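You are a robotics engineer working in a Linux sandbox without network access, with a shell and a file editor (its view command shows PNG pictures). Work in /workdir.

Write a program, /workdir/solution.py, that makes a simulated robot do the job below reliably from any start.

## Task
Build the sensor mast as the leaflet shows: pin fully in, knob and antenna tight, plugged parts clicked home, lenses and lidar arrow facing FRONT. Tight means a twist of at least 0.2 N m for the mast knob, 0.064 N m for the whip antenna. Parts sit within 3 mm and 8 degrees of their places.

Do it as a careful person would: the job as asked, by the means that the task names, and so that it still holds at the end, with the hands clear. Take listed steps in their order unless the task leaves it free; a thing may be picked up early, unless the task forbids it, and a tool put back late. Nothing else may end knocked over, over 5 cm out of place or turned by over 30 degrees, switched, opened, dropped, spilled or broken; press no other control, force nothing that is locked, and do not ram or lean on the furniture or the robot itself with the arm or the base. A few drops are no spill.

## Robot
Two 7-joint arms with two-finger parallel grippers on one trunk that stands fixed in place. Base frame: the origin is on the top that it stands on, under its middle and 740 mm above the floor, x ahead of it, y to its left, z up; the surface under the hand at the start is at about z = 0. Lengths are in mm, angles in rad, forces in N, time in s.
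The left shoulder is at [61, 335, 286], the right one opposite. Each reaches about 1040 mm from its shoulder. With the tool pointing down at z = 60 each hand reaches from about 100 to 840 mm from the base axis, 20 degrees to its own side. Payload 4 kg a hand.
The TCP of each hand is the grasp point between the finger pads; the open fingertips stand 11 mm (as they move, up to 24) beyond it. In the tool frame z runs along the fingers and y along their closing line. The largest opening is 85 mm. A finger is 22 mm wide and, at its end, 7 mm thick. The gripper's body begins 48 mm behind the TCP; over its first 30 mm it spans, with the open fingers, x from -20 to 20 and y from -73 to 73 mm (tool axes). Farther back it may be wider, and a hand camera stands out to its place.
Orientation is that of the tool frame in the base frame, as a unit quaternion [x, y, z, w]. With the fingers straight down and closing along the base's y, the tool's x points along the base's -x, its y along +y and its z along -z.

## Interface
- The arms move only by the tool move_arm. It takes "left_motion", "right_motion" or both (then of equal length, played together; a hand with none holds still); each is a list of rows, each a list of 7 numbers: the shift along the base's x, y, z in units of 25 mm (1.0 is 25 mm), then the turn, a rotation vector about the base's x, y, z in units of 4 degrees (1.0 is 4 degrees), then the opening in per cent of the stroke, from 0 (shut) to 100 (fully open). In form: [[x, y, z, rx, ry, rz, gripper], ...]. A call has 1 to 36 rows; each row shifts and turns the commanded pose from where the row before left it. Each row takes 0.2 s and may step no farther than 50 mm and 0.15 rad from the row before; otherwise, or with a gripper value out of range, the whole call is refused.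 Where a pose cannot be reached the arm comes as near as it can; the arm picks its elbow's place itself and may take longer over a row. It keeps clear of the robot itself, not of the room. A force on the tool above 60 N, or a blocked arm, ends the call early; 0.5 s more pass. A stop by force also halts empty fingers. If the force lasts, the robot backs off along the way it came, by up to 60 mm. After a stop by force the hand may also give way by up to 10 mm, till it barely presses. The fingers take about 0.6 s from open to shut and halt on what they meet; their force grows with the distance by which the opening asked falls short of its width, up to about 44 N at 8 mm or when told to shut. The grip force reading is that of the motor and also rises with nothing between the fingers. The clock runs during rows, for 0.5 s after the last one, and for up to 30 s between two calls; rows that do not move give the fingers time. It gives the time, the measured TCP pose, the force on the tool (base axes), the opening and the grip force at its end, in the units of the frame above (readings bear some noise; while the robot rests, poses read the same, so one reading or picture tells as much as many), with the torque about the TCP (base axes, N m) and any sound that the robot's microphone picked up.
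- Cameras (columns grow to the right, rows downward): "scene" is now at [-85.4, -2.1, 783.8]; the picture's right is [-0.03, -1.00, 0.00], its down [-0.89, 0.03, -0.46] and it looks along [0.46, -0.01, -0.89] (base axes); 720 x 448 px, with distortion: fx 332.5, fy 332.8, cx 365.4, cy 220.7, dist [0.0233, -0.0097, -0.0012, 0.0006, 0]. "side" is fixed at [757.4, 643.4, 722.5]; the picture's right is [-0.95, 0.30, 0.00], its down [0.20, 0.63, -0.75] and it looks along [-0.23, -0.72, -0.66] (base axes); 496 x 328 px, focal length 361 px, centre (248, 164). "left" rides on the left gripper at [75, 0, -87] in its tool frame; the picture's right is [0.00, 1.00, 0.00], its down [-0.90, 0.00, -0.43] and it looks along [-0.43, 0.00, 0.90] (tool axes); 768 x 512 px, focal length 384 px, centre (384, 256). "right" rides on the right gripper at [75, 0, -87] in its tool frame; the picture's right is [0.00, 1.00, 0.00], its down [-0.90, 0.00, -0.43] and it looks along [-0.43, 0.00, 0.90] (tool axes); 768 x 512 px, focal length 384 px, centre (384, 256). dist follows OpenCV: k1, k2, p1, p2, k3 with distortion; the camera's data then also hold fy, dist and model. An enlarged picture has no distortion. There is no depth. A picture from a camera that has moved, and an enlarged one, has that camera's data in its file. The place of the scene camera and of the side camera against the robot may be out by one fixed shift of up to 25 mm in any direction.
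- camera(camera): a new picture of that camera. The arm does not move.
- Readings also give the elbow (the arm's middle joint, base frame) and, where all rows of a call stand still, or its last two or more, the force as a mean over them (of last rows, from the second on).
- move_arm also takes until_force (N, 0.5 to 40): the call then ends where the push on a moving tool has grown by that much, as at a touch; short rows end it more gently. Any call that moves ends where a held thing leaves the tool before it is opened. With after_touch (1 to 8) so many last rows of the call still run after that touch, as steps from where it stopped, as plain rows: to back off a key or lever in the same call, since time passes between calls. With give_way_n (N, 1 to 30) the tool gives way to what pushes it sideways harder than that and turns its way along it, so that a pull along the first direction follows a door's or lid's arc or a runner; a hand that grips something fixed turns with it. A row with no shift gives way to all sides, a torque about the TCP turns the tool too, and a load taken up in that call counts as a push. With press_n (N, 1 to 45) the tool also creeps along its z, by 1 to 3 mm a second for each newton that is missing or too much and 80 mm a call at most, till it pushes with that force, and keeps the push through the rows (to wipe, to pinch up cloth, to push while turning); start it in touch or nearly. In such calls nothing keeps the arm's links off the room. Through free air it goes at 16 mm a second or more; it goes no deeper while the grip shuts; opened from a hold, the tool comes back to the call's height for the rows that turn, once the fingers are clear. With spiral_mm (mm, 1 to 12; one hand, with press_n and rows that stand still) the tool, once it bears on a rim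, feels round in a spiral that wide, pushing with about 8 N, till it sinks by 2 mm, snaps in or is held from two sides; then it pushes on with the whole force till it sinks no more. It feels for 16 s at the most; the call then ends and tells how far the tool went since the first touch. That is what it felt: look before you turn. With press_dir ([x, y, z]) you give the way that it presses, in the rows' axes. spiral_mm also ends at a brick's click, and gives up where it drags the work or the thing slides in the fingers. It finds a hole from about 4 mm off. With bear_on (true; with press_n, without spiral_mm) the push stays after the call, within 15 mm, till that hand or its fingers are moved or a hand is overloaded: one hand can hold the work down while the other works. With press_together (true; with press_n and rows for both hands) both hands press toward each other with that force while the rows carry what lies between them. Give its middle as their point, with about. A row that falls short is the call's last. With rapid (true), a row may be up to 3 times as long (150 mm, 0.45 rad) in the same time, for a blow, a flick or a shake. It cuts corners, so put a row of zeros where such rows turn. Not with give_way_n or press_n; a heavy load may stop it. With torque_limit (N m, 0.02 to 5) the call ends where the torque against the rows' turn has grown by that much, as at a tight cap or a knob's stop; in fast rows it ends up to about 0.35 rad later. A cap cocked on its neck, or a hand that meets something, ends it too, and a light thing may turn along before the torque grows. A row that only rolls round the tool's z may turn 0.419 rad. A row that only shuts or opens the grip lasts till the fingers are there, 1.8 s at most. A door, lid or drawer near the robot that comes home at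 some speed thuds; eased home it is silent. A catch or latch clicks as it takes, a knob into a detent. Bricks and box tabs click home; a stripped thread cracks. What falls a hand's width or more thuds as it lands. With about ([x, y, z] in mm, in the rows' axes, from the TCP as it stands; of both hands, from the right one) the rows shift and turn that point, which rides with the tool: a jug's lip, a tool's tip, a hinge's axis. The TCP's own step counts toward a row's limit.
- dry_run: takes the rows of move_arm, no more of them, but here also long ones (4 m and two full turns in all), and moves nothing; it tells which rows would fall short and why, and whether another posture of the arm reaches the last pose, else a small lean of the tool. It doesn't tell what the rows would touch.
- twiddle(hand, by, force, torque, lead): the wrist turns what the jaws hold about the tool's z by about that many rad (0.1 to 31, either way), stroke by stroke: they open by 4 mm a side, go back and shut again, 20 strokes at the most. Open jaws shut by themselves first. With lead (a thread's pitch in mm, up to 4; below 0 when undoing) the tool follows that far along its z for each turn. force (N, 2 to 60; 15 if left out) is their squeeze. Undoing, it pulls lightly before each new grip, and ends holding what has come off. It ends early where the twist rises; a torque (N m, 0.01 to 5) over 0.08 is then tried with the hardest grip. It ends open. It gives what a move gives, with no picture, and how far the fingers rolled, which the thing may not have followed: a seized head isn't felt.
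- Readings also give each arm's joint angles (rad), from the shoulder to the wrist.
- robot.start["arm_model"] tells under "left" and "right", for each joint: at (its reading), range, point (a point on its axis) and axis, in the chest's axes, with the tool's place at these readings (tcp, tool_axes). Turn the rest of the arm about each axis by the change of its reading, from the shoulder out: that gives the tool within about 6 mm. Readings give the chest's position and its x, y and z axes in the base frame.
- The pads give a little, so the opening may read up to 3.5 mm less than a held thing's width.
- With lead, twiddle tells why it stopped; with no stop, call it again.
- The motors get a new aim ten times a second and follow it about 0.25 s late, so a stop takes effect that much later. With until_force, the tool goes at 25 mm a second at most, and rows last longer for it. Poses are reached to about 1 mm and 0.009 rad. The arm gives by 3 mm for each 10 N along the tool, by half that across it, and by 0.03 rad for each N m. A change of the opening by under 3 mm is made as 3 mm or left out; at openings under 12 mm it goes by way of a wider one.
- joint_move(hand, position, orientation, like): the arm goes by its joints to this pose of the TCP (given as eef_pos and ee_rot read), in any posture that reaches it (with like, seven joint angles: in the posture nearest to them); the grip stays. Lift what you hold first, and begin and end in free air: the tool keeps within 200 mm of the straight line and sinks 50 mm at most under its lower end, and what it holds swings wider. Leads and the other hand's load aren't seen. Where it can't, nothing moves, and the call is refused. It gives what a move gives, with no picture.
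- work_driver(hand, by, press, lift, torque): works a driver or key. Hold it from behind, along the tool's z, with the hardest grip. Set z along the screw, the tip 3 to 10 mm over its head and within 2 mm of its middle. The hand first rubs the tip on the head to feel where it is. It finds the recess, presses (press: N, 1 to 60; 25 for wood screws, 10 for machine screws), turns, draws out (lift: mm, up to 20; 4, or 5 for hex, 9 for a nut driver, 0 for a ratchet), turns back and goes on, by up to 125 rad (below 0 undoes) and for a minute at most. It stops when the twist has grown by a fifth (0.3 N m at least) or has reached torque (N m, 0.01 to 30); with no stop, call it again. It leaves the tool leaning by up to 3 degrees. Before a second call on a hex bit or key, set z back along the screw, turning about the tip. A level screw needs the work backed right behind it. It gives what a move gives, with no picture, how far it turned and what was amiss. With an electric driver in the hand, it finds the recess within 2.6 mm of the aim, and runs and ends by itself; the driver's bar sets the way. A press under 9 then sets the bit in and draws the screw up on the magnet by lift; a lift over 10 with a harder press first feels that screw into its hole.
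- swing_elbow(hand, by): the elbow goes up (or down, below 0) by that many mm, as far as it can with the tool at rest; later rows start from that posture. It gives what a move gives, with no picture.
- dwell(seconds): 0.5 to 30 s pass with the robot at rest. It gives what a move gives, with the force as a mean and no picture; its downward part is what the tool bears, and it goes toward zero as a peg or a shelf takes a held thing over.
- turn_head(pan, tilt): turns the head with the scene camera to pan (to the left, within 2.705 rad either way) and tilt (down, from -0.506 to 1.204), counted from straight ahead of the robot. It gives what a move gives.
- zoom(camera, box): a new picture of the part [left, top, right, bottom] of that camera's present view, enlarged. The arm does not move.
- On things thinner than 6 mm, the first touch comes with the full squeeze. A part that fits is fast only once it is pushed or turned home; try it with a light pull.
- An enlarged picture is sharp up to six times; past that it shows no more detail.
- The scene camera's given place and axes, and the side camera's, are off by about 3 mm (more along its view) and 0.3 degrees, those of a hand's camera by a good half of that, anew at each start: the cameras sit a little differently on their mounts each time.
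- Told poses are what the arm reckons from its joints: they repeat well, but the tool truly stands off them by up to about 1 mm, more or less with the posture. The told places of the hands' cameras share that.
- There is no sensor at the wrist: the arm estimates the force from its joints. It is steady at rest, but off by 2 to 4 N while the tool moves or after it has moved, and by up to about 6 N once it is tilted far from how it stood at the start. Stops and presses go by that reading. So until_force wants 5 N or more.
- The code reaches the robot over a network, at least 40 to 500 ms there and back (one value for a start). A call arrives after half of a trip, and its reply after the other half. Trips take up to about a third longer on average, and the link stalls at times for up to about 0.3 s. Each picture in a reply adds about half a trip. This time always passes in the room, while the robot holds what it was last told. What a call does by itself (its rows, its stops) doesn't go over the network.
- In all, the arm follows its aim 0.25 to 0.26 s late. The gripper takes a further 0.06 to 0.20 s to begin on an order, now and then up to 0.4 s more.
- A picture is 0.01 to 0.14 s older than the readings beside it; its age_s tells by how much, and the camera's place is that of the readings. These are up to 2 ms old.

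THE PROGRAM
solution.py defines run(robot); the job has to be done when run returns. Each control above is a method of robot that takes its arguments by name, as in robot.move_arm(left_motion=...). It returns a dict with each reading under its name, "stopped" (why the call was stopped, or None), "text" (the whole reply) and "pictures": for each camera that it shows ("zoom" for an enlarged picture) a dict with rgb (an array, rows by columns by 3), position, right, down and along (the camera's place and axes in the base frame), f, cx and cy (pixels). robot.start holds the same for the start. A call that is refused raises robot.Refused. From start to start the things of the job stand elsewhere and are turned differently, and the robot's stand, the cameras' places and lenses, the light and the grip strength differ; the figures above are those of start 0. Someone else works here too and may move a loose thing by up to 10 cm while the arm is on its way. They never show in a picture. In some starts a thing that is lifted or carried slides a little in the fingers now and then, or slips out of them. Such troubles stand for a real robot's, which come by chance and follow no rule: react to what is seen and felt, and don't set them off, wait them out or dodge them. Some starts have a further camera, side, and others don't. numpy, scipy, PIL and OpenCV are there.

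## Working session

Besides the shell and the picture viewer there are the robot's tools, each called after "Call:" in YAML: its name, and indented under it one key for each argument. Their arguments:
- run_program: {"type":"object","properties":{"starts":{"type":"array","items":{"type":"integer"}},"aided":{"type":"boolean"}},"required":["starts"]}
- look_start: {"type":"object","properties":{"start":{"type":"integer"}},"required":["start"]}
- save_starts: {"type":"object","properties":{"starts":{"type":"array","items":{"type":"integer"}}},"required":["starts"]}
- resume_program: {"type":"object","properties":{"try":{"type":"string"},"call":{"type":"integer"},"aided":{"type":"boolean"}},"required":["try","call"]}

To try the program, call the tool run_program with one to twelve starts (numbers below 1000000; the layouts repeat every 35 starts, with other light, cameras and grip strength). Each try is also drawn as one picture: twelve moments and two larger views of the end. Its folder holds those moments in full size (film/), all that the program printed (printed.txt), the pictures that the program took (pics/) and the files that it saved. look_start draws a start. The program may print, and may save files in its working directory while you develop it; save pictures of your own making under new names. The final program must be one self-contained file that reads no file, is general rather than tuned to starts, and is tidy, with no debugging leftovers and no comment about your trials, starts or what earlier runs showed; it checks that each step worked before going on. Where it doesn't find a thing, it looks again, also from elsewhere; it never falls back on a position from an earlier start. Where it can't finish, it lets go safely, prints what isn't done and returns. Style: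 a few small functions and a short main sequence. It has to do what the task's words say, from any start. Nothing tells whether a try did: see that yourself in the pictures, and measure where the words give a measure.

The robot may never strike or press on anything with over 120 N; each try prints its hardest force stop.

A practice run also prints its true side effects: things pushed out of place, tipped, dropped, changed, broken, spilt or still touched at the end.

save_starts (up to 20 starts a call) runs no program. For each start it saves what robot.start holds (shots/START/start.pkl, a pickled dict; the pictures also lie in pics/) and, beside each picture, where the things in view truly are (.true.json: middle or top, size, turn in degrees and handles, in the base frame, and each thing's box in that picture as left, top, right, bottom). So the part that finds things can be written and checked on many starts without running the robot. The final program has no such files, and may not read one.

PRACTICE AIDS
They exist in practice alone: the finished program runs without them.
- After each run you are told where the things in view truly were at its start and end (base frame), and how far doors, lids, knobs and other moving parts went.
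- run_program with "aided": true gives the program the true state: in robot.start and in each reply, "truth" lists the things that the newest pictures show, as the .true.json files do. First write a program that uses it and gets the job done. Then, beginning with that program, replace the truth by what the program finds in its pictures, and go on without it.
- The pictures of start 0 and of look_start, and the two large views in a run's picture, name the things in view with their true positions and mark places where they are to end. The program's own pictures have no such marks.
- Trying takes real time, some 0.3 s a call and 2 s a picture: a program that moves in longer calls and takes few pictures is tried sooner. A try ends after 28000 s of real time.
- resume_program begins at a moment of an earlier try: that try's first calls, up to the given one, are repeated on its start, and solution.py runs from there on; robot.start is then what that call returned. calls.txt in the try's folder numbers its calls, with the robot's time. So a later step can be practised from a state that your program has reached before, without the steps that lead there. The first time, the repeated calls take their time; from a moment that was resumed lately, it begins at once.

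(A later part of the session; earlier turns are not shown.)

```bash
cd /workdir && cat src/g_hand.py src/h_bench.py
```

```text
# ------------------------------------------------------------------ the robot's hands

class Trouble(Exception):
    """A step did not go as planned."""


class NoWay(Trouble):
    """An arm has no free way to its goal."""


def clearance(obstacles, points, within=30, table=True):
    """How far points (any array of them) lie from the table and the obstacles."""
    flat = points.reshape(-1, 3)
    out, low, high = np.minimum(flat[:, 2] + (0 if table else np.inf), within), flat.min(0), flat.max(0)
    for shape, at in obstacles:
        middle = carry(at, shape.middle[None])
        if length(middle - np.clip(middle, low, high))[0] < shape.radius + within:
            out = np.minimum(out, shape.distance(carry(inverse(at), flat), within))
    return out.reshape(points.shape[:-1])


@lru_cache(64)
def gripper_points(opening):
    """Points on the gripper, and the extra room that each of them wants."""
    y, z = opening / 2, tip(opening)
    ends = [(x, side * (y + out), z - back - (x / 9.4) ** 8) for x in (-10.7, -8, -3, 3, 8, 10.7)
            for side in (-1, 1) for out in (0, 6.5) for back in (0, 9, 20)]
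    points = np.vstack([ends, fingers(opening).corners[-64:], fingers(opening).skin[::2], PALM.skin[::2],
                        PALM.corners[::2]])
    return points, np.clip((z - 20 - points[:, 2]) / 8, 0, 8)


class Hand:
    """One arm with its gripper and camera."""

    def __init__(self, robot, name, readings):
        self.robot, self.name, self.readings = robot, name, readings
        chest = pose(np.transpose(readings["chest axes"]), readings["chest position"])
        self.chain = Chain(readings["arm_model"][name], chest)
        self.shoulder = self.chain.points[1]
        self.mount = MOUNT
        aside = over(380, np.sign(self.shoulder[1]) * 570, 430) @ turn(Z, np.arange(0, 360, 30)) @ turn(Y, 180)
        rests = self.chain.postures(aside)[0]
        self.rest = rests[np.argmin(self.chain.strain(rests) + 0.2 * np.abs(rests[:, [2, 4, 6]]).sum(1))]
        self.aim, self.opening = self.tool, FULL_OPENING  # as they were last commanded
        self.load = None  # the part that it holds
        self.held = None  # that part's pose in the tool

    def read(self, what):
        return np.array(self.readings[f"{self.name}_{what}"], float)

    @property
    def tool(self):
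        return pose(Rotation.from_quat(self.read("ee_rot")).as_matrix(), self.read("eef_pos"))

    @property
    def angles(self):
        return self.read("joint angles")

    @property
    def width(self):
        return float(self.read("grip_width"))

    @property
    def parked(self):
        return np.abs(self.angles - self.rest).max() < 0.15

    @property
    def load_at(self):
        return self.tool @ self.held

    def body(self, angles=None):
        """The arm and gripper as obstacles."""
        tool, joints, _ = (a[0] for a in self.chain.forward(np.array([self.angles if angles is None else angles])))
        ball = 58 * unit(np.array([way for way in itertools.product((-1, 0, 1), repeat=3) if any(way)], float))
        links = [(WHITE, ConvexHull(np.vstack([joints[a] + ball, joints[b] + ball])))
                 for a, b in ((1, 3), (3, 5), (5, 6))]
        return [(Shape(links, spacing=150), np.eye(4)), (PALM, tool), (fingers(round(self.width)), tool)]

    def arm_room(self, obstacles, angles):
        joints = self.chain.forward(angles)[1]
        spine = np.concatenate([np.linspace(joints[:, a], joints[:, b], count, axis=1)
                                for a, b, count in ((2, 3, 5), (3, 5, 8), (5, 6, 5))], axis=1)
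        return (clearance(obstacles, spine, 90) - np.r_[[56] * 14, 50, 44, 40, 40]).min(1)

    def room(self, obstacles, angles):
        """How near the arm, its gripper and its load come to anything in each posture."""
        points, extra = gripper_points(round(self.width))
        if self.load:
            skin = carry(self.held, self.load.kind.shape.rough.skin)
            points, extra = np.vstack([points, skin]), np.r_[extra, np.zeros(len(skin))]
        hand_room = (clearance(obstacles, carry(self.chain.forward(angles)[0], points)) - extra).min(1)
        return np.minimum(hand_room, self.arm_room(obstacles, angles))

    def call(self, control, **arguments):
        reply = getattr(self.robot, control)(**arguments)
        self.readings.update(reply)
        if reply["stopped"] or control == "twiddle" or "press_n" in arguments:
            self.aim = self.tool
        if self.load and ("left the tool" in (reply["stopped"] or "") or self.width < 5):
            self.load.at, self.load = None, None
            raise Trouble("it slipped out of the fingers")
        return reply

    def glide(self, step, stride=25, rest=0, **options):
        """Shifts (and turns) the tool straight by `step`, `stride` mm a row, then stands for `rest` rows."""
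        step = np.r_[step, 0, 0, 0][:6]
        count = min(36 - rest, int(np.ceil(max(length(step[:3]) / stride, length(step[3:]) / 0.12, 1))))
        percent = float(np.clip(100 * self.opening / FULL_OPENING, 0, 100))
        row = (step / count / np.repeat([25, 4 * DEG], 3)).tolist()
        rows = [row + [percent]] * count + [[0] * 6 + [percent]] * rest
        self.aim = nudge(self.aim, step)
        return self.call("move_arm", **{f"{self.name}_motion": rows}, **options)

    def glide_to(self, tool, stride=25, **options):
        return self.glide(gap(self.aim, tool), stride, **options)

    def grip(self, opening):
        self.opening = opening
        return self.glide(np.zeros(3))

    def swing(self, angles):
        """Goes to a posture by the joints; a refused move is made in halves, a short one as a glide."""
        tool, before = self.chain.forward(angles[None])[0][0], self.aim
        try:
            self.aim = tool
            reply = self.call("joint_move", hand=self.name, position=place(tool).tolist(), like=angles.tolist(),
                              orientation=Rotation.from_matrix(tool[:3, :3]).as_quat().tolist())
        except self.robot.Refused:
            self.aim = before
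            if np.abs(angles - self.angles).max() > 0.4 and length(gap(before, tool) / np.repeat([40, 0.2], 3)) > 1:
                self.swing((self.angles + angles) / 2)
                return self.swing(angles)
            reply = self.glide_to(tool)
        if reply["stopped"]:
            raise Trouble(reply["stopped"])

    def look(self, screens=(), point=None, size=None):
        """A view from the hand's camera: all of it, or `size` mm around a point."""
        if point is None:
            picture = self.robot.camera(camera=self.name)["pictures"][self.name]
        else:
            whole = self.robot.start["pictures"][self.name]
            frame = np.array(whole["rgb"].shape[1::-1], float)
            *across, depth = place(inverse(self.tool @ self.mount) @ shift(point))
            half = frame / 2 * np.clip(size * whole["f"] / depth / frame[1], 1 / 6, 0.98)
            middle = np.array(across) * whole["f"] / depth + [whole["cx"], whole["cy"]]
            middle = np.clip(middle, half + 1, frame - half - 1)
            box = np.r_[middle - half, middle + half].tolist()
            picture = self.robot.zoom(camera=self.name, box=box)["pictures"]["zoom"]
        axes = Rotation.from_matrix(np.transpose([picture[axis] for axis in ("right", "down", "along")])).as_matrix()
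        tool = pose(axes @ MOUNT[:3, :3].T, self.read("eef_pos"))
        return View(picture, tool @ self.mount, [(fingers(round(self.width)), tool), *screens], self)

    def calibrate(self):
        """Finds where the camera truly sits on the gripper, from how it sees the open pads."""
        pictures = (self.robot.start["pictures"], self.robot.camera(camera=self.name)["pictures"])
        shape, views = Shape(pads(self.width)), [View(some[self.name], MOUNT) for some in pictures]
        fits = [fit(shape, guess, views, 1.5, (3, 3, 3, 1e-4, 1e-4, 1e-4))
                for guess in shift(2.5 * np.vstack([0 * X, np.eye(3), -np.eye(3)]))]
        self.mount = inverse(max(fits, key=lambda found: found[1].mean())[0]) @ MOUNT


def dense(postures):
    return np.vstack([np.linspace(a, b, int(np.abs((b - a) * [3, 3, 2, 2, 1, 1, 0.5]).max() / 0.07) + 2)
                      for a, b in zip(postures, postures[1:])])


def ways(hand, goal):
    """Lists of postures that lead to the goal, the lowest first; a load is kept over the straight line."""
    start = hand.angles
    here, there = place(hand.chain.forward(np.array([start, goal]))[0])
    if not hand.load:
        yield np.array([start, goal])
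    legs = int(max(length(there - here) / 260, np.abs(goal - start)[:6].max() / 1.0)) + 1
    for lift in (0, 40, 90, 160, 260):
        for ends in ((), (0,), (1,), (0, 1)):
            share = np.sort(np.r_[np.arange(1, legs + (legs == 1 and lift > 0)) / max(legs, 2), ends])[:, None]
            middle = start + share * (goal - start)
            if len(share):
                tools = hand.chain.forward(middle)[0]
                tools[:, :3, 3] = here + share * (there - here)
                tools[:, 2, 3] = max(here[2], there[2]) + lift
                middle = np.clip(hand.chain.solve(tools, middle)[0], hand.chain.low + 0.1, hand.chain.high - 0.1)
            yield np.vstack([start, middle, goal])


def route(hand, goal, obstacles):
    wanted = min(14, *(hand.room(obstacles, np.array([hand.angles, goal])) - 2))
    return next((way[1:] for way in ways(hand, goal) if hand.room(obstacles, dense(way)).min() > wanted), None)


def travel(hand, goal, obstacles):
    way = route(hand, goal, obstacles)
    if way is None:
        raise NoWay(f"no free way for the {hand.name} arm")
    for angles in way:
        if np.abs(angles - hand.angles).max() > 0.015:
            hand.swing(angles)


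def viewpoints(hand, point, distance, sights, obstacles):
    """Free postures, the handiest first, from which the camera sees the point along one of the sights."""
    if not len(sights):
        return
    upright = [Rotation.align_vectors([sight], [[-0.42, 0, 0.91]])[0].as_matrix() for sight in sights]
    spins = np.array([turn(sight, np.arange(0, 360, 30))[:, :3, :3] @ base for sight, base in zip(sights, upright)])
    tools = pose(spins, point - distance * sights[:, None] - spins @ place(hand.mount)).reshape(-1, 4, 4)
    angles, _ = hand.chain.postures(tools)
    if len(angles):
        angles = angles[np.argsort(hand.chain.strain(angles) + 0.7 * np.abs(angles - hand.angles).max(1))]
        for batch in np.array_split(angles, len(angles) // 40 + 1):
            yield from batch[hand.room(obstacles, batch) > 20]


def open_sights(point, sights, obstacles):
    """The lines of sight to a point that nothing stands in."""
    return sights[clearance(obstacles, point - sights[:, None] * np.arange(70, 300, 15)[:, None]).min(1) > 18]


def cone(*tilts):
    """Lines of sight that lean from straight down by the given angles, all round."""
    return np.array([(turn(Z, heading) @ turn(Y, tilt))[:3, :3] @ -Z
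                     for tilt in tilts for heading in range(0, 360, 45 if tilt else 360)])


# ------------------------------------------------------------------ what lies where

@dataclass(eq=False)
class Part:
    kind: Kind
    at: np.ndarray = None  # None while its place is not known
    fitted: bool = False

    @property
    def middle(self):
        return place(self.at @ shift(self.kind.shape.middle))


class Bench:
    """The two hands, and all that they have seen of the table."""

    UNSEEN = [(Shape([prism(MAT, 0, 280, 1500, 1500)], spacing=900), np.eye(4))]

    def __init__(self, robot):
        readings = dict(robot.start)
        self.hands = [Hand(robot, name, readings) for name in ("right", "left")]
        self.parts = [Part(kind) for kind in KINDS.values() for name, _, _ in STEPS if name == kind.name]
        self.foot = Part(Kind("foot", FOOT, (GREY,), 60, 1, [], ()), fitted=True)
        self.parts.append(self.foot)
        self.kit = self.leaflet = None
        self.ruled_out = {name: [] for name in KINDS}  # places where a close look found no such part

    def loose(self, name=None):
        return [part for part in self.parts if not part.fitted and name in (None, part.kind.name)]

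    def part(self, name):
        return next(part for part in self.parts if part.kind.name == name)

    def move_stand(self, part, at):
        """Notes that the foot and all that is fitted to it stand so that `part` has the given pose."""
        change = at @ inverse(part.at)
        for other in self.parts:
            if other.fitted:
                other.at = change @ other.at

    def things(self, but=None):
        loads = [hand.load for hand in self.hands]
        things = [(part.kind.shape, part.at) for part in self.parts if part not in (but, *loads)]
        return [(shape, at) for shape, at in [(TRUNK, np.eye(4)), (LEAFLET, self.leaflet), *things] if at is not None]

    def other(self, hand):
        return self.hands[hand is self.hands[0]]

    def obstacles(self, but=None):
        return self.things(but) + [(shape, self.kit) for shape in (BOARD, RESTS) if self.kit is not None]

    def nearest_hands(self, point):
        return sorted(self.hands, key=lambda hand: abs(length((point - hand.shoulder)[:2]) - 430) + 90 * hand.parked)

    def go(self, hand, goal, more=()):
        """Takes a hand to a posture, with the other one out of its way."""
        other = self.other(hand)
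        if not other.parked:
            travel(other, other.rest, self.obstacles() + hand.body() + list(more))
        travel(hand, goal, self.obstacles() + other.body() + list(more))

    def face(self, hands, point, distance, choices, more=()):
        """Turns a camera on the point, along a sight of the first choice that serves, and gives its hand."""
        for hand, sights in itertools.product(hands, choices):
            obstacles = self.obstacles() + self.other(hand).body(self.other(hand).rest) + list(more)
            for goal in itertools.islice(viewpoints(hand, point, distance, sights, obstacles), 4):
                with contextlib.suppress(NoWay):
                    self.go(hand, goal, more)
                    return hand
        raise NoWay("no hand can look there")

    def overviews(self, points):
        """Views from high up of those points that a hand can face."""
        views = []
        for point in sorted(points, key=lambda point: self.nearest_hands(point)[0].parked):
            with contextlib.suppress(NoWay):
                hand = self.face(self.nearest_hands(point), point, 530, [cone(0, 15)], self.UNSEEN)
                views.append(hand.look([(TRUNK, np.eye(4)), *self.other(hand).body()]))
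        return views


ON_TABLE = (9, 9, 0.01, 1e-5, 1e-5, 0.1)
GOOD_MATCH = 0.4
SURVEYS = [np.array([[330, -20, 0], [110, 60, 0], [-110, 60, 0], [-330, -20, 0.0]]),
           grid([400, 0, -400], [-120, 140]).reshape(-1, 3)]


def level(at):
    return over(*place(at)[:2]) @ turn(Z, np.arctan2(at[1, 0], at[0, 0]) / DEG)


def find_kit(bench):
    """Finds the foot with its FRONT, and the board; gives the views that it took."""
    views = []
    for places in (grid([480], [-230, 230]), grid([300, 650], [-330, 0, 330])):
        views += bench.overviews(places.reshape(-1, 3))
        rough = find_standing(FOOT_ON_BOARD, views, 30)[0] @ turn(Z, [0, 90, 180, 270])
        foot, match = best_fit(FOOT, rough, views, reach=4, doubt=ON_TABLE)
        if match > 0.5:
            bench.foot.at = level(foot)
            bench.kit = fit(BOARD, level(foot), views, 4, ON_TABLE)[0]
            return views
    raise Trouble("the mast foot is not to be seen")


def take_stock(bench, views):
    """Finds the leaflet, and roughly where each loose part lies."""
    bench.leaflet = best_fit(LEAFLET, find_standing(LEAFLET, views, 60)[:2], views, reach=8, doubt=ON_TABLE)[0]
    for part in bench.loose():
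        part.at = None
    for view in views:
        view.reset([(LABEL, bench.kit), (LEAFLET_SHADE, bench.leaflet), (TRUNK_SHADE, np.eye(4))] + bench.things())
    for part in bench.loose():
        part.at = locate(part.kind, views, bench.kit, bench.ruled_out[part.kind.name])
        for view in views if part.at is not None else ():
            view.blank(part.kind.shape, part.at)


def survey(bench, thorough=False):
    """Looks the table over anew, and from further places while a part is missing."""
    views = []
    for places in SURVEYS:
        views += bench.overviews(carry(bench.kit, places))
        take_stock(bench, views)
        if not thorough and all(part.at is not None for part in bench.parts):
            break
    return views


def close_views(bench, part, hands=None):
    """Two enlarged views of a part, from sides as far apart as they can be had."""
    point, size, screens = part.middle, 2 * part.kind.shape.radius + 55, bench.things(part)
    sights = open_sights(point, cone(27, 36), screens)
    hand = bench.face(hands or bench.nearest_hands(point), point, 200 + size / 2.5, [sights, cone(0, 14)])
    first = hand.look(screens, point, size)
    sights = np.vstack([sights, cone(0, 14)])
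    apart = np.arccos(np.minimum(sights @ unit(point - place(first.camera)), 1)) / DEG
    hand = bench.face([hand, bench.other(hand)], point, 200 + size / 2.5, [sights[apart > some] for some in (48, 25)])
    return [first, hand.look(screens, point, size)]


def aim_cameras(bench, views):
    """Finds how each camera is turned on its mount, from near and far views of the level foot."""
    foot, links = bench.foot.at, []
    for view, own in zip(views, np.eye(len(views))):
        tool = view.camera @ inverse(view.hand.mount)
        swing = -np.vstack([np.cross(tool[:3, :3].T, place(foot) - place(tool)).T, tool[:3, :3]])
        links.append(np.c_[np.eye(6), np.kron([view.hand is hand for hand in bench.hands], swing),
                           np.kron(own, np.eye(6))])
    doubt = np.r_[5, 5, 0.3, 1e-5, 1e-5, 0.02, [2e-3] * 6, ([0.2] * 3 + [4e-4] * 3) * len(views)]
    unknowns = adjust(FOOT, foot, views, links, doubt, 3)[0]
    bench.foot.at = nudge(foot, unknowns[:6])
    for hand, spin in zip(bench.hands, unknowns[6:12].reshape(2, 3)):
        hand.mount = pose(Rotation.from_rotvec(spin).as_matrix()) @ hand.mount


def measure_foot(bench, hands=None):
    at, matches = fit(FOOT, bench.foot.at, close_views(bench, bench.foot, hands), 3, (5, 5, 3, 1e-5, 1e-5, 0.02))
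    bench.move_stand(bench.foot, at)


def inspect(bench, part):
    """Finds the exact pose of a loose part; where it is not as last seen, the table is searched again."""
    for search_round in range(4):
        if search_round:
            survey(bench, thorough=search_round > 1)
        if part.at is not None:
            at, match = recognise(part.kind, part.at, close_views(bench, part))
            if match > GOOD_MATCH:
                part.at = at
                return
            bench.ruled_out[part.kind.name].append(place(part.at))
    raise Trouble("it is not to be found")
```

```bash
cd /workdir && cat src/i_plan.py src/j_job.py; cat dev_wrap.py build.sh t8.py
```

```text
# ------------------------------------------------------------------ choosing grips

BITES = {12: 0, 8: 0.15, 5.5: 0.45, 3.5: 1.1}  # how far the pads reach past a pinch's middle: what that costs
PLAY, BACK_OFF, LIFT, HOVER = 11, 55, 45, 22


@dataclass
class Move:
    """How one hand takes a part and where it brings it."""
    cost: float
    hand: Hand = None
    twin: np.ndarray = None  # the turn of the part onto itself that the grip is meant for
    grip: np.ndarray = None  # the tool's pose in the part
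    width: float = 0
    approach: np.ndarray = None  # the posture from which the hand closes in
    target: np.ndarray = None  # the part's pose at the end
    arrival: np.ndarray = None  # the posture that holds the part clear of its target
    aside: bool = False  # whether the part is only set down, for another grip


@lru_cache
def grips(kind):
    """All tool poses that hold a part, in its frame, with their widths and costs."""
    tools, widths, costs = [], [], []
    angles = np.arange(0, 360, 10)[:, None]
    slant = np.abs((angles + 45) % 90 - 45) * DEG
    depths = (list(BITES) - 8 * np.sin(slant)) / np.cos(slant)
    for (middle, line, width), side in itertools.product(kind.pinches, (1, -1)):
        ahead = X if line @ Z else -Z
        start = pose(np.c_[np.cross(side * line, ahead), side * line, ahead], middle)
        some = (start @ turn(Y, angles[:, 0])[:, None] @ shift((depths - tip(width))[..., None] * Z)).reshape(-1, 4, 4)
        points = carry(some, gripper_points(round(width))[0])
        fouls = kind.shape.distance(points.reshape(-1, 3), 1).reshape(len(some), -1).min(1) < -0.8
        tools, widths = tools + list(some), widths + [width] * len(some)
        costs += list(np.where(fouls, np.inf, np.resize(list(BITES.values()), len(some))))
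    return np.array(tools), np.array(widths), np.array(costs)


def tightness(tools, widths, way_out, obstacles):
    """The cost of the room that the gripper has at each tool pose, as it comes and as it leaves."""
    room = np.full(len(tools), 30.0)
    for width in np.unique(widths):
        for play, back, out in ((0, 0, 0), (PLAY, 0, 0), (PLAY, 20, 0), (PLAY, BACK_OFF, 0), (0, 0, 0.4), (0, 0, 1)):
            some = np.flatnonzero((widths == width) & (room > 0.8))
            points, extra = gripper_points(round(width + play))
            for batch in np.array_split(some, len(some) // 1500 + 1) if len(some) else ():
                there = carry(shift(out * way_out) @ tools[batch] @ shift(-back * Z), points)
                room[batch] = np.minimum(room[batch], (clearance(obstacles, there, 14) - extra).min(1))
    return np.where(room > 0.8, 2.5 * np.exp(-np.abs(room) / 1.4), np.inf)


def reach(hand, tools, way_out, obstacles):
    """For each tool pose the cost of its best posture, and that posture backed off and on the way out."""
    costs, stops = np.full(len(tools), np.inf), np.zeros((len(tools), 2, 7))
    angles, which = hand.chain.postures(tools) if len(tools) else ([], [])
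    if len(angles):
        cost, others = hand.chain.strain(angles), []
        good = hand.arm_room(obstacles, angles) > 12
        for there in (tools[which] @ shift(-BACK_OFF * Z), shift(way_out) @ tools[which]):
            other, reached = hand.chain.solve(there, angles, 5)
            good &= reached & (hand.arm_room(obstacles, other) > 12)
            cost, others = np.maximum(cost, hand.chain.strain(other)), others + [other]
        order = np.flatnonzero(good)[np.argsort(-cost[good])]
        costs[which[order]], stops[which[order]] = cost[order], np.stack(others, 1)[order]
    return costs, stops


class Station:
    """The costs and postures, by hand, of each grip on a part at each of some poses."""

    def __init__(self, bench, part, poses, holds, way_out=LIFT * Z, lean=0.4):
        self.poses, (self.grips, self.widths, costs) = poses, holds
        tools, obstacles = product(poses, self.grips), bench.obstacles(part)
        tilt = np.arccos(np.clip(-tools[:, 2, 2], -1, 1)) / DEG
        costs = np.where(tilt < 76, np.tile(costs, len(poses)) + lean * (tilt / 45) ** 2, np.inf)
        some = np.isfinite(costs)
        costs[some] += tightness(tools[some], np.tile(self.widths, len(poses))[some], way_out, obstacles)
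        some = np.flatnonzero(np.isfinite(costs))
        _, first, spread = np.unique(some // min(len(BITES), len(self.grips)), return_index=True, return_inverse=True)
        self.costs, self.stops = {}, {}
        for hand in bench.hands:
            other = bench.other(hand)
            strains, stops = reach(hand, tools[some[first]], way_out, obstacles + other.body(other.rest))
            self.costs[hand], self.stops[hand] = costs.copy(), np.zeros((len(costs), 2, 7))
            self.costs[hand][some] += strains[spread]
            self.stops[hand][some] = stops[spread]
            self.costs[hand].shape, self.stops[hand].shape = (len(poses), -1), (len(poses), -1, 2, 7)


def best_move(part, start, end, onward=0):
    """The cheapest move between two stations; `onward` is what each pose at the end will cost later."""
    best = Move(np.inf)
    for hand in start.costs:
        first, last = start.costs[hand], end.costs[hand] + np.reshape(onward, (-1, 1))
        for grip in np.argsort(first.min(0) + last.min(0))[:40]:
            approach, arrival = start.stops[hand][:, grip, 0, None], end.stops[hand][:, grip, 1]
            costs = (first[:, grip, None] + last[:, grip] + 0.3 * hand.parked
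                     + 0.1 * np.abs(approach - hand.angles).max(2) + 0.2 * np.abs(approach - arrival).max(2))
            a, b = np.unravel_index(np.argmin(costs), costs.shape)
            if costs[a, b] < best.cost:
                best = Move(costs[a, b], hand, part.kind.turns[a], start.grips[grip], start.widths[grip],
                            approach[a, 0], end.poses[b], arrival[b])
    return best


def free_rests(bench, part):
    """Poses in which the part can be set down on bare board."""
    points = carry(bench.kit, grid(np.arange(-300, 301, 10), np.arange(-115, 106, 10), 19).reshape(-1, 3))
    room = np.min([clearance(bench.things(part) + [(RESTS, bench.kit)], points + up * Z, 70, False)
                   for up in (0, 45, 90)], 0) - length(points - place(bench.foot.at)) / 15
    first = points[np.argmax(room)]
    second = points[np.argmax(room - 100 * (length(points - first) < 140))]
    shape = part.kind.shape
    lies = [over(0, 0, BOARD_TOP - 19 + np.max((shape.corners - shape.middle) @ sole))
            @ pose(Rotation.align_vectors([-Z], [sole])[0].as_matrix()) for sole in part.kind.soles]
    return product(shift([first, second]), turn(Z, np.arange(0, 360, 45)), np.array(lies), shift(-shape.middle))


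def plan(bench, part, seats):
    """The best move of a part to one of the seats, or to a rest from which it can be gripped better."""
    kind = part.kind
    tools, widths, costs = grips(kind)
    start = Station(bench, part, part.at @ kind.turns, (tools, widths, costs))
    straight = np.where((tools[:, 2, 2] < -0.999) | (kind.pitch == 0), costs, np.inf)
    end = Station(bench, part, product(seats, kind.turns), (tools, widths, straight),
                  seats[0, :3, 2] * (kind.depth + HOVER), lean=0.8)
    direct = best_move(part, start, end)
    if direct.cost < 5.5:
        return direct
    useful = np.isfinite(np.vstack([*start.costs.values(), *end.costs.values()])).any(0)
    turns = kind.turns[::max(kind.twins // 4, 1)]
    rests = Station(bench, part, product(free_rests(bench, part), turns), (tools, widths, np.where(useful, costs, np.inf)))
    onward = np.min([(rests.costs[hand] + end.costs[hand].min(0)).reshape(-1, len(turns) * len(tools)).min(1)
                     for hand in bench.hands], 0)
    detour = best_move(part, start, rests, np.repeat(np.minimum(onward, 12), len(turns)) + 1.5)
    detour.aside = True
    return min(direct, detour, key=lambda move: move.cost)


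# ------------------------------------------------------------------ handling the parts

def look_at(hand, shape, at, screens):
    return hand.look(screens, place(at @ shift(shape.middle)), 2 * shape.radius + 30)


def pick(bench, part, move):
    """Takes the part, after a last look at it."""
    hand, shape = move.hand, part.kind.shape
    hand.grip(move.width + PLAY)
    bench.go(hand, move.approach)
    view = look_at(hand, shape, part.at, bench.things(part))
    at, matches = fit(shape, part.at, [view], 2, (1.5, 1.5, 0.1, 0.005, 0.005, 0.02))
    if view.sees(carry(part.at, shape.rough.skin)).mean() < 0.5:
        at = part.at
    elif matches.mean() < 0.75 * GOOD_MATCH:
        raise Trouble("it no longer lies where it was")
    part.at = at @ move.twin
    hand.glide_to(part.at @ move.grip @ shift(-35 * Z))
    hand.glide_to(part.at @ move.grip, 5, until_force=14)
    if length(gap(hand.tool, part.at @ move.grip)[:3]) > 3:
        raise Trouble("the fingers met something on their way to it")
    hand.grip(0)
    if abs(hand.width + 0.5 - move.width) > 3:
        raise Trouble("the fingers did not close on it as planned")
    off = place(inverse(hand.tool) @ part.at @ move.grip) * [1, 0, 1]
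    hand.load, hand.held = part, shift(off) @ inverse(move.grip)
    hand.glide(LIFT * Z, 12)


def sight_load(hand, screens):
    """Finds how the load sits between the pads. One picture tells little about its distance from the
    camera, so that is left as it was unless the load has plainly slid."""
    shape, tool = hand.load.kind.shape, hand.tool
    view = look_at(hand, shape, hand.load_at, screens)
    at, matches = fit(shape, hand.load_at, [view], 1.5, (2, 0.5, 0.1, 0.01, 0.03, 0.02), (tool @ turn(Y, -36))[:3, :3])
    match, slide = matches.mean(), length(carry(at, shape.corners) - carry(hand.load_at, shape.corners)).max()
    if match < 1.25 * GOOD_MATCH or slide > 3:
        slides = product(shift(np.array([0 * X, 4 * X, -4 * X, 5 * Z, 10 * Z])), turn(Y, [0, -12, 12]))
        at, match = best_fit(shape, tool @ slides @ hand.held, [view], reach=1.5, axes=tool[:3, :3],
                             doubt=(2, 0.5, 2, 0.01, 0.08, 0.03))
    if match < 0.75 * GOOD_MATCH:
        raise Trouble("it does not sit in the fingers as it should")
    hand.held = inverse(tool) @ at


def sight_host(bench, hand, host):
    """Finds the foot or the deck anew, as this hand's camera sees it."""
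    view = hand.look(bench.things(host) + ([(hand.load.kind.shape, hand.load_at)] if hand.load else []))
    at, matches = fit(host.kind.shape, host.at, [view], 2, (1.5, 1.5, 0.7, 0.003, 0.003, 0.02))
    if matches.mean() < GOOD_MATCH:
        raise Trouble(f"the {host.kind.name} is not where it was")
    bench.move_stand(host, at)


def line_up(bench, hand, host, seat):
    """Brings the load to just outside its seat, and gives its pose at home."""
    kind = hand.load.kind
    if kind.shape is not DECK:  # the deck hides all that lies under it
        sight_host(bench, hand, host)
    hand.glide_to(host.at @ seat @ shift((kind.depth + 5) * Z) @ inverse(hand.held), 6)
    return host.at @ seat


def short_of(hand, home):
    """How far the load still is from home."""
    return place(inverse(home) @ hand.load_at)[2]


def press(hand, way, force, rows=6, **options):
    return hand.glide(0 * Z, rest=rows, press_n=force, press_dir=way.tolist(), **options)


def push_home(hand, home):
    kind, inward = hand.load.kind, -home[:3, 2]
    for _ in range(3):
        reply = hand.glide_to(home @ shift(-1.5 * Z) @ inverse(hand.held), 3, until_force=9)
        if short_of(hand, home) < 4 or not kind.push:
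            break
        reply = press(hand, inward, 12, spiral_mm=4)
    print("short", short_of(hand, home).round(1))
    if short_of(hand, home) > 4:
        raise Trouble("it does not enter its seat")
    for force in (12, 18, 25, 32, 38, 45):
        if force <= kind.push and "click" not in reply.get("heard", ""):
            reply = press(hand, inward, force, 8)
            print("short", short_of(hand, home).round(1))


def screw_on(hand, home):
    part = hand.load
    hand.glide(-home[:3, 2] * 12, 2, until_force=7)
    print("short", short_of(hand, home).round(1))
    hand.load, part.at = None, None
    for _ in range(6):
        reply = hand.call("twiddle", hand=hand.name, by=30, torque=part.kind.torque, lead=part.kind.pitch)
        print("short", short_of(hand, home).round(1))
        if reply["stopped"]:
            break


def let_go(hand):
    if hand.load:
        hand.load.at, hand.load = hand.load_at, None
    hand.grip(hand.width + PLAY)
    hand.glide(-BACK_OFF * hand.tool[:3, 2], 14)


def set_down(hand, target):
    hand.glide_to(shift(8 * Z) @ target @ inverse(hand.held), 12)
    hand.glide(-12 * Z, 1.5, until_force=7)
    let_go(hand)


def check_seated(bench, hand, part, host, seat):
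    shape, part.at = part.kind.shape, host.at @ seat
    if shape is not DECK:
        sight_host(bench, hand, host)
    home = host.at @ seat
    view = look_at(hand, shape, home, bench.things(part))
    at, match = best_fit(shape, home @ shift(np.outer([0, 3, 6], Z)), [view], reach=1, axes=home[:3, :3],
                         doubt=(0.2, 0.2, 3, 0.01, 0.01, 0.03))
    print("seated", part.kind.name, (gap(np.eye(4), inverse(home) @ at) / [1, 1, 1, DEG, DEG, DEG]).round(1), round(match, 2))
    part.at = at
    if match < 0.75 * GOOD_MATCH:
        raise Trouble("it is not to be seen in its seat")


def install(bench, name, host, seats):
    """Fits one part of a kind into one of the seats, and gives that seat's number."""
    for _ in range(4):
        part = bench.loose(name)[0]
        inspect(bench, part)
        move = plan(bench, part, host.at @ seats)
        if move.hand is None:
            raise Trouble("there is no room to grip it")
        hand, seat = move.hand, inverse(host.at) @ move.target
        if part.kind.shape is DECK:
            measure_foot(bench, [hand])
        try:
            pick(bench, part, move)
            bench.go(hand, move.arrival)
        except Trouble as trouble:
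            print(name, trouble)
            let_go(hand)
            continue
        sight_load(hand, bench.things())
        if move.aside:
            set_down(hand, move.target)
            continue
        (screw_on if part.kind.pitch else push_home)(hand, line_up(bench, hand, host, seat))
        let_go(hand)
        check_seated(bench, hand, part, host, seat)
        part.fitted = True
        return np.argmin(length(place(seats) - place(seat)))
    raise Trouble("no grip leads to its seat")


def run(robot):
    bench = Bench(robot)
    for hand in bench.hands:
        hand.glide((400 - hand.tool[2, 3]) * Z, 40)
        hand.calibrate()
    aim_cameras(bench, find_kit(bench) + survey(bench) + close_views(bench, bench.foot))
    steps = list(STEPS)
    while steps:
        name, host, _ = steps[0]
        seats = np.array([seat for other, _, seat in steps if other == name])
        steps.pop(install(bench, name, bench.part(host), seats))
    for hand in bench.hands:
        bench.go(hand, hand.rest)


# ---- DEV WRAPPER (not in final)
import pickle as _pk, time as _tm, traceback as _tb, builtins as _bi, zlib as _zl, os as _os
_run=run; _LOG=[]; _IMS=[]; _B=[None]
_NAMES={'square mast':'mast','lock pin':'pin','sensor deck':'deck','mast knob':'knob','whip antenna':'antenna','mast lidar':'lidar','status beacon':'beacon','position receiver':'receiver','head lamp':'lamp','mast camera':'camera'}
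def _f(a,n=1): return '['+' '.join(f'{x:.{n}f}' for x in np.ravel(a))+']'
def _log(*a): _LOG.append(' '.join(map(str,a)))
def print(*a): _log('PRINT',*a)
class _Rec:
    def __init__(s,r): s.r=r; s.start=r.start; s.Refused=r.Refused; s.calls=[]; s.n=0; s.seen={}
    def __getattr__(s,name):
        def call(**k):
            s.n+=1
            try: rep=getattr(s.r,name)(**k)
            except s.r.Refused as e: s.calls.append((name,k,str(e))); _log(f'#{s.n} {name} REFUSED',e); raise
            s.calls.append((name,k,{**rep,'pictures':{c:{**p,'rgb':None} for c,p in (rep.get('pictures') or {}).items()}}))
            h=k.get('hand') or ('left' if 'left_motion' in k else 'right' if 'right_motion' in k else None)
            if h:
                rows=np.array(k.get(h+'_motion',[[0]*7])); o={a:(b if not isinstance(b,list) else _f(b)) for a,b in k.items() if a not in('hand','position','orientation','like',h+'_motion')}
                ex={a.replace(h+'_mean force','M'):b for a,b in rep.items() if a not in s.start and a!='truth' and 'allow' not in a and not a.startswith('stopped') and ('mean force' not in a or h in a)}
                _log(f"  #{s.n} t{rep['time']:.0f} {h[0]} {name[:5]}",_f(rows[:,:3].sum(0)*25) if name=='move_arm' else '',o or '','p',_f(rep[h+'_eef_pos']),'F',_f(rep[h+'_ft_force'],0),'w',rep[h+'_grip_width'],(rep['stopped'] or '').split('; the comm')[0].replace('the force on the tool changed by as much as was asked','touch')[:150],ex or '')
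            for t in rep.get('truth') or []:
                c=np.array(t['centre']); old=s.seen.setdefault(t['name'],[])
                if not old or length(np.array(old)-c).min()>6:
                    if len(old)>=1+('lamp' in t['name'] or 'camera' in t['name']) and h and min(length(c-rep[x+'_eef_pos']) for x in('left','right'))>70: _log('    TRUTH',t['name'],_f(c,0),t.get('yaw'),t.get('tilt'))
                    if h: old.append(c)
            return rep
        return call
def _draw(shape,at,v,t,size=220):
    im=(255*(v.rgb[:,:,::-1]/255)**.7).astype('u1').copy()
    p,_=shape.edges_seen(place(inverse(at)@v.camera)); p=carry(at,p); px=v.project(p[v.sees(p)]) if len(p) else []
    if len(px)<3: px=np.array([[0,0],[768,512.]])
    c=(px.min(0)+px.max(0))/2; r=(px.max(0)-px.min(0)).max()*.62; k=size/2/r
    im=cv2.warpAffine(cv2.GaussianBlur(im,(0,0),max(.1,.4/k)),np.array([[k,0,size/2-k*c[0]],[0,k,size/2-k*c[1]]]),(size,size))
    for x,y in (px-c)*k+size/2: cv2.circle(im,(int(round(x)),int(round(y))),0,(255,0,255),-1)
    cv2.putText(im,t,(3,12),0,.4,(0,0,0),3); cv2.putText(im,t,(3,12),0,.4,(0,255,255),1); _IMS.append(cv2.imencode('.jpg',im,[1,92])[1])
import sys as _sys
def _name(shape): return next((k for k,v in globals().items() if v is shape),'?').lower()
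def _wrapfit(f):
    def g(shape,at,views,*a,**k):
        out=f(shape,at,views,*a,**k); who=_sys._getframe(1).f_code.co_name
        if who not in('best_fit','<listcomp>','recognise','calibrate','locate'):
            sh=getattr(shape,'shape',shape); a0=np.array(at).reshape(-1,4,4)[0]; m=np.mean(out[1]); d=gap(a0,out[0]); R=k.get('axes',np.eye(3))
            _log(f'   fit{len(_IMS)} {who} {_name(sh)} m{m:.2f} n{np.size(out[1])} d',_f(d[:3]@R),_f(d[3:]@R/DEG),'mid',_f(place(out[0]@shift(sh.middle))),'tilt',_f(np.arccos(np.clip(out[0][2,2],-1,1))/DEG,0))
            for v in views[:2]: _draw(sh,out[0],v,f'{len(_IMS)} {who[:7]} {_name(sh)} {m:.2f}')
        return out
    return g
fit,best_fit,recognise=map(_wrapfit,(fit,best_fit,recognise))
_plan=plan
def plan(bench,part,*a,**k):
    t=_tm.process_time(); m=_plan(bench,part,*a,**k); _B[0]=bench
    tl=lambda T:round(np.arccos(np.clip(-T[2,2],-1,1))/DEG)
    _log(f'PLAN {part.kind.name} cost {m.cost:.1f}',*((m.hand.name,'ASIDE'*m.aside,'w',m.width,'tilts',tl(part.at@m.twin@m.grip),tl(m.target@m.grip),'tip',_f(place(m.grip@shift(tip(m.width)*Z)),0)) if m.hand else ()),f'cpu {_tm.process_time()-t:.1f}'); return m
_stock=take_stock
def take_stock(bench,views):
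    _stock(bench,views); _log('STOCK',len(views),*[p.kind.name+(_f(p.middle,0) if p.at is not None else ' NONE') for p in bench.loose()])
def run(robot):
    r=_Rec(robot)
    try: _run(r)
    except Exception as e: _log('CRASH',repr(e),'\n'+''.join(_tb.format_tb(e.__traceback__)[-4:]))
    open('log.txt','w').write('\n'.join(_LOG)+'\n'); _pk.dump(_IMS,open('ims.pkl','wb'))
    if type(robot).__name__!='Replay': _pk.dump((robot.start,r.calls),open('rec.pkl','wb'))
#!/bin/sh
# build.sh [final]
cd /workdir; if [ "$1" = final ]; then cat src/*.py > solution.py; else cat src/*.py dev_wrap.py > solution.py; fi; python3 -c "compile(open('solution.py').read(),'s','exec')"; wc -l solution.py
from lib import *
import replay,lib
for d in sorted(sum((glob.glob('runs/'+a) for a in sys.argv[1:]),[])):
    r=replay.Replay(d); b=Bench(r); T={t['name']:t for t in r.start['truth']}; t=T['mast foot']; F=over(*t['centre'][:2])@turn(Z,t['yaw']); V=[]
    for h in b.hands: h.glide(Z); h.calibrate()
    while r.i<min(len(r.calls),52):
        n,k,_=r.calls[r.i]
        try: rep=getattr(r,n)()
        except r.Refused: continue
        if n not in('camera','zoom'): b.hands[0].readings.update(rep); continue
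        h=[h for h in b.hands if h.name==k['camera']][0]; p=list(rep['pictures'].values())[0]
        class Q:
            def camera(s,camera): return {'pictures':{camera:p}}
        h.robot=Q(); V.append((n,h.look())); Zs=[v for m,v in V if m=='zoom']
        if n=='zoom' and len(Zs)==2:
            b.foot.at=over(1.5,-1)@F; m0=[h.mount for h in b.hands]; aim_cameras(b,[v for _,v in V]); print(d,'foot',gap(F,b.foot.at)[[0,1,2,5]]/[1,1,1,DEG],*[gap(a,h.mount)[3:]/DEG for a,h in zip(m0,b.hands)])
        elif n=='zoom' and len(Zs)==4:
            at,m=recognise(KINDS['mast'],F@MAST_STAND,Zs[2:]); print('  mast',gap(F@MAST_STAND,at)/[1,1,1,DEG,DEG,DEG],DEBUG); DEBUG.clear()
        elif n=='zoom' and len(Zs)==9:
            P=shift(T['lock pin']['centre'])@turn(Z,t['yaw'])@turn(X,90)@shift(-PIN.middle); at,m=recognise(KINDS['pin'],P,Zs[7:]); print('  pin',place(at)-place(P),at[2,2].round(3),m.round(2))
        elif n=='camera' and len(Zs)>2: print('  near',gap(b.foot.at@shift(30*Z),fit(FOOT,F,[V[-1][1]],3)[0]@shift(30*Z))/[1,1,1,DEG,DEG,DEG])
```

```bash
cd /workdir && cat lib.py replay.py im.py tr.py ed.py; ls runs; ./build.sh
```

```text
import glob,os,pickle,json,sys,time
for _f in sorted(glob.glob('/workdir/src/*.py')): exec(compile(open(_f).read(),_f,'exec'))
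from mont import mont
np.set_printoptions(precision=2,suppress=True,linewidth=200)
def draw(shape,at,v,size=384,zoom=.58):
    im=(255*(np.clip(v.rgb[:,:,::-1],0,255)/255)**.7).astype('u1').copy()
    p,_=shape.edges_seen(place(inverse(at)@v.camera)); p=carry(at,p); px=v.project(p[v.sees(p)])
    if len(px)<3: px=np.array([[0,0],[768,512.]])
    c=(px.min(0)+px.max(0))/2; r=(px.max(0)-px.min(0)).max()*zoom; k=size/2/r
    im=cv2.warpAffine(im,np.array([[k,0,size/2-k*c[0]],[0,k,size/2-k*c[1]]]),(size,size))
    for x,y in (px-c)*k+size/2: cv2.circle(im,(int(round(x)),int(round(y))),1,(255,0,255),-1)
    return im
NAMES={'square mast':'mast','lock pin':'pin','sensor deck':'deck','mast knob':'knob','whip antenna':'antenna','mast lidar':'lidar','status beacon':'beacon','position receiver':'receiver','head lamp':'lamp','mast camera':'camera'}
def load(f,opening=85,mount=MOUNT):
    j=json.load(open(f[:-4]+'.json')); j['rgb']=cv2.imread(f)[:,:,::-1].copy()
    cam=pose(Rotation.from_matrix(np.transpose([j[a] for a in('right','down','along')])).as_matrix(),j['position']); tool=cam@inverse(MOUNT)
    return View(j,tool@mount,[(fingers(opening),tool)])
def truth_of(s):
    out={}
    for f in glob.glob(f'/workdir/shots/{s%35}/pics/*.true.json'):
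        t=json.load(open(f))
        for x in (t if isinstance(t,list) else t['things']): out[(x['name'],tuple(x['centre']))]=x
    return list(out.values())
def label(im,t):
    cv2.putText(im,t,(3,14),0,.45,(0,0,0),3); cv2.putText(im,t,(3,14),0,.45,(0,255,255),1); return im
# replay.py RUN_DIR [own]: replays recorded replies through the current (or the run's own) code
import sys,os,glob,pickle,cv2,numpy as np
class Replay:
    replay=True
    class Refused(Exception): pass
    class End(BaseException): pass
    def __init__(s,d,stop=10**9): s.start,s.calls=pickle.load(open(d+'/rec.pkl','rb')); s.i=0; s.stop=min(stop,len(s.calls)); s.pics=iter(sorted((f for f in glob.glob(d+'/pics/*.png') if '/000_' not in f),key=lambda f:int(os.path.basename(f).split('_')[0])))
    def __getattr__(s,name):
        def call(**k):
            if s.i>=s.stop or s.calls[s.i][0]!=name: raise RuntimeError(f'replay ends at {s.i} of {len(s.calls)}: {name}')
            rep=s.calls[s.i][2]; s.i+=1
            if isinstance(rep,str): raise s.Refused(rep)
            return {**rep,'pictures':{c:{**p,'rgb':cv2.imread(next(s.pics))[:,:,::-1].copy()} for c,p in rep['pictures'].items()}}
        return call
if __name__=='__main__':
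    d=os.path.abspath(sys.argv[1]); f=(d if len(sys.argv)>2 else '/workdir')+'/solution.py'; os.chdir('/workdir/v'); g={'__name__':'__main__'}; exec(compile(open(f).read(),f,'exec'),g); g['run'](Replay(d))
# im.py RUN 'range(..)' [cols] -> v/m.png of fit overlays
import sys,pickle,cv2,glob
from mont import mont
I=pickle.load(open((glob.glob(f'runs/{sys.argv[1]}')+['v'])[0]+'/ims.pkl','rb')); cv2.imwrite('v/m.png',mont([cv2.imdecode(I[i],1) for i in eval(sys.argv[2]) if i<len(I)],int(sys.argv[3]) if len(sys.argv)>3 else 6))
# tr.py RUN a b name1,name2 : truth per call
import sys,pickle,glob
st,calls=pickle.load(open(glob.glob(f'runs/{sys.argv[1]}')[0]+'/rec.pkl','rb')); last={}
for i,(n,k,r) in enumerate(calls,1):
    if int(sys.argv[2])<=i<=int(sys.argv[3]) and isinstance(r,dict):
        o=[]
        for j,t in enumerate(r.get('truth') or []):
            if any(x in t['name'] for x in sys.argv[4].split(',')):
                s=f"{t['name'].split()[-1]} {[int(x) for x in t['centre']]} y{t['yaw']:.0f} t{t['tilt']:.0f}"
                if s not in last: o.append(s); last[s]=1
        if o or r.get('heard'): print(i,n,*o,r.get('heard') or '')
class F:
    def __init__(s,n): s.n=n if '.' in n else f'/workdir/src/{n}.py'; s.s=open(s.n).read()
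    def rep(s,a,b):
        assert s.s.count(a)>=1,('missing',s.n,a); s.s=s.s.replace(a,b); return s.save()
    def cut(s,a,b,t):
        i=s.s.index(a); j=s.s.index(b,i+1) if b else len(s.s); s.s=s.s[:i]+t+s.s[j:]; return s.save()
    def save(s): open(s.n,'w').write(s.s); return s
003_start6
004_start0
005_start20
006_start0
006_start10
006_start7
006_start8
007_start1
007_start12
007_start15
007_start17
007_start22
007_start24
007_start27
007_start3
007_start30
007_start31
007_start33
007_start34
008_start0
009_start0
009_start1
009_start2
010_start0
011_start0
011_start1
011_start2
011_start20
1494 solution.py
```

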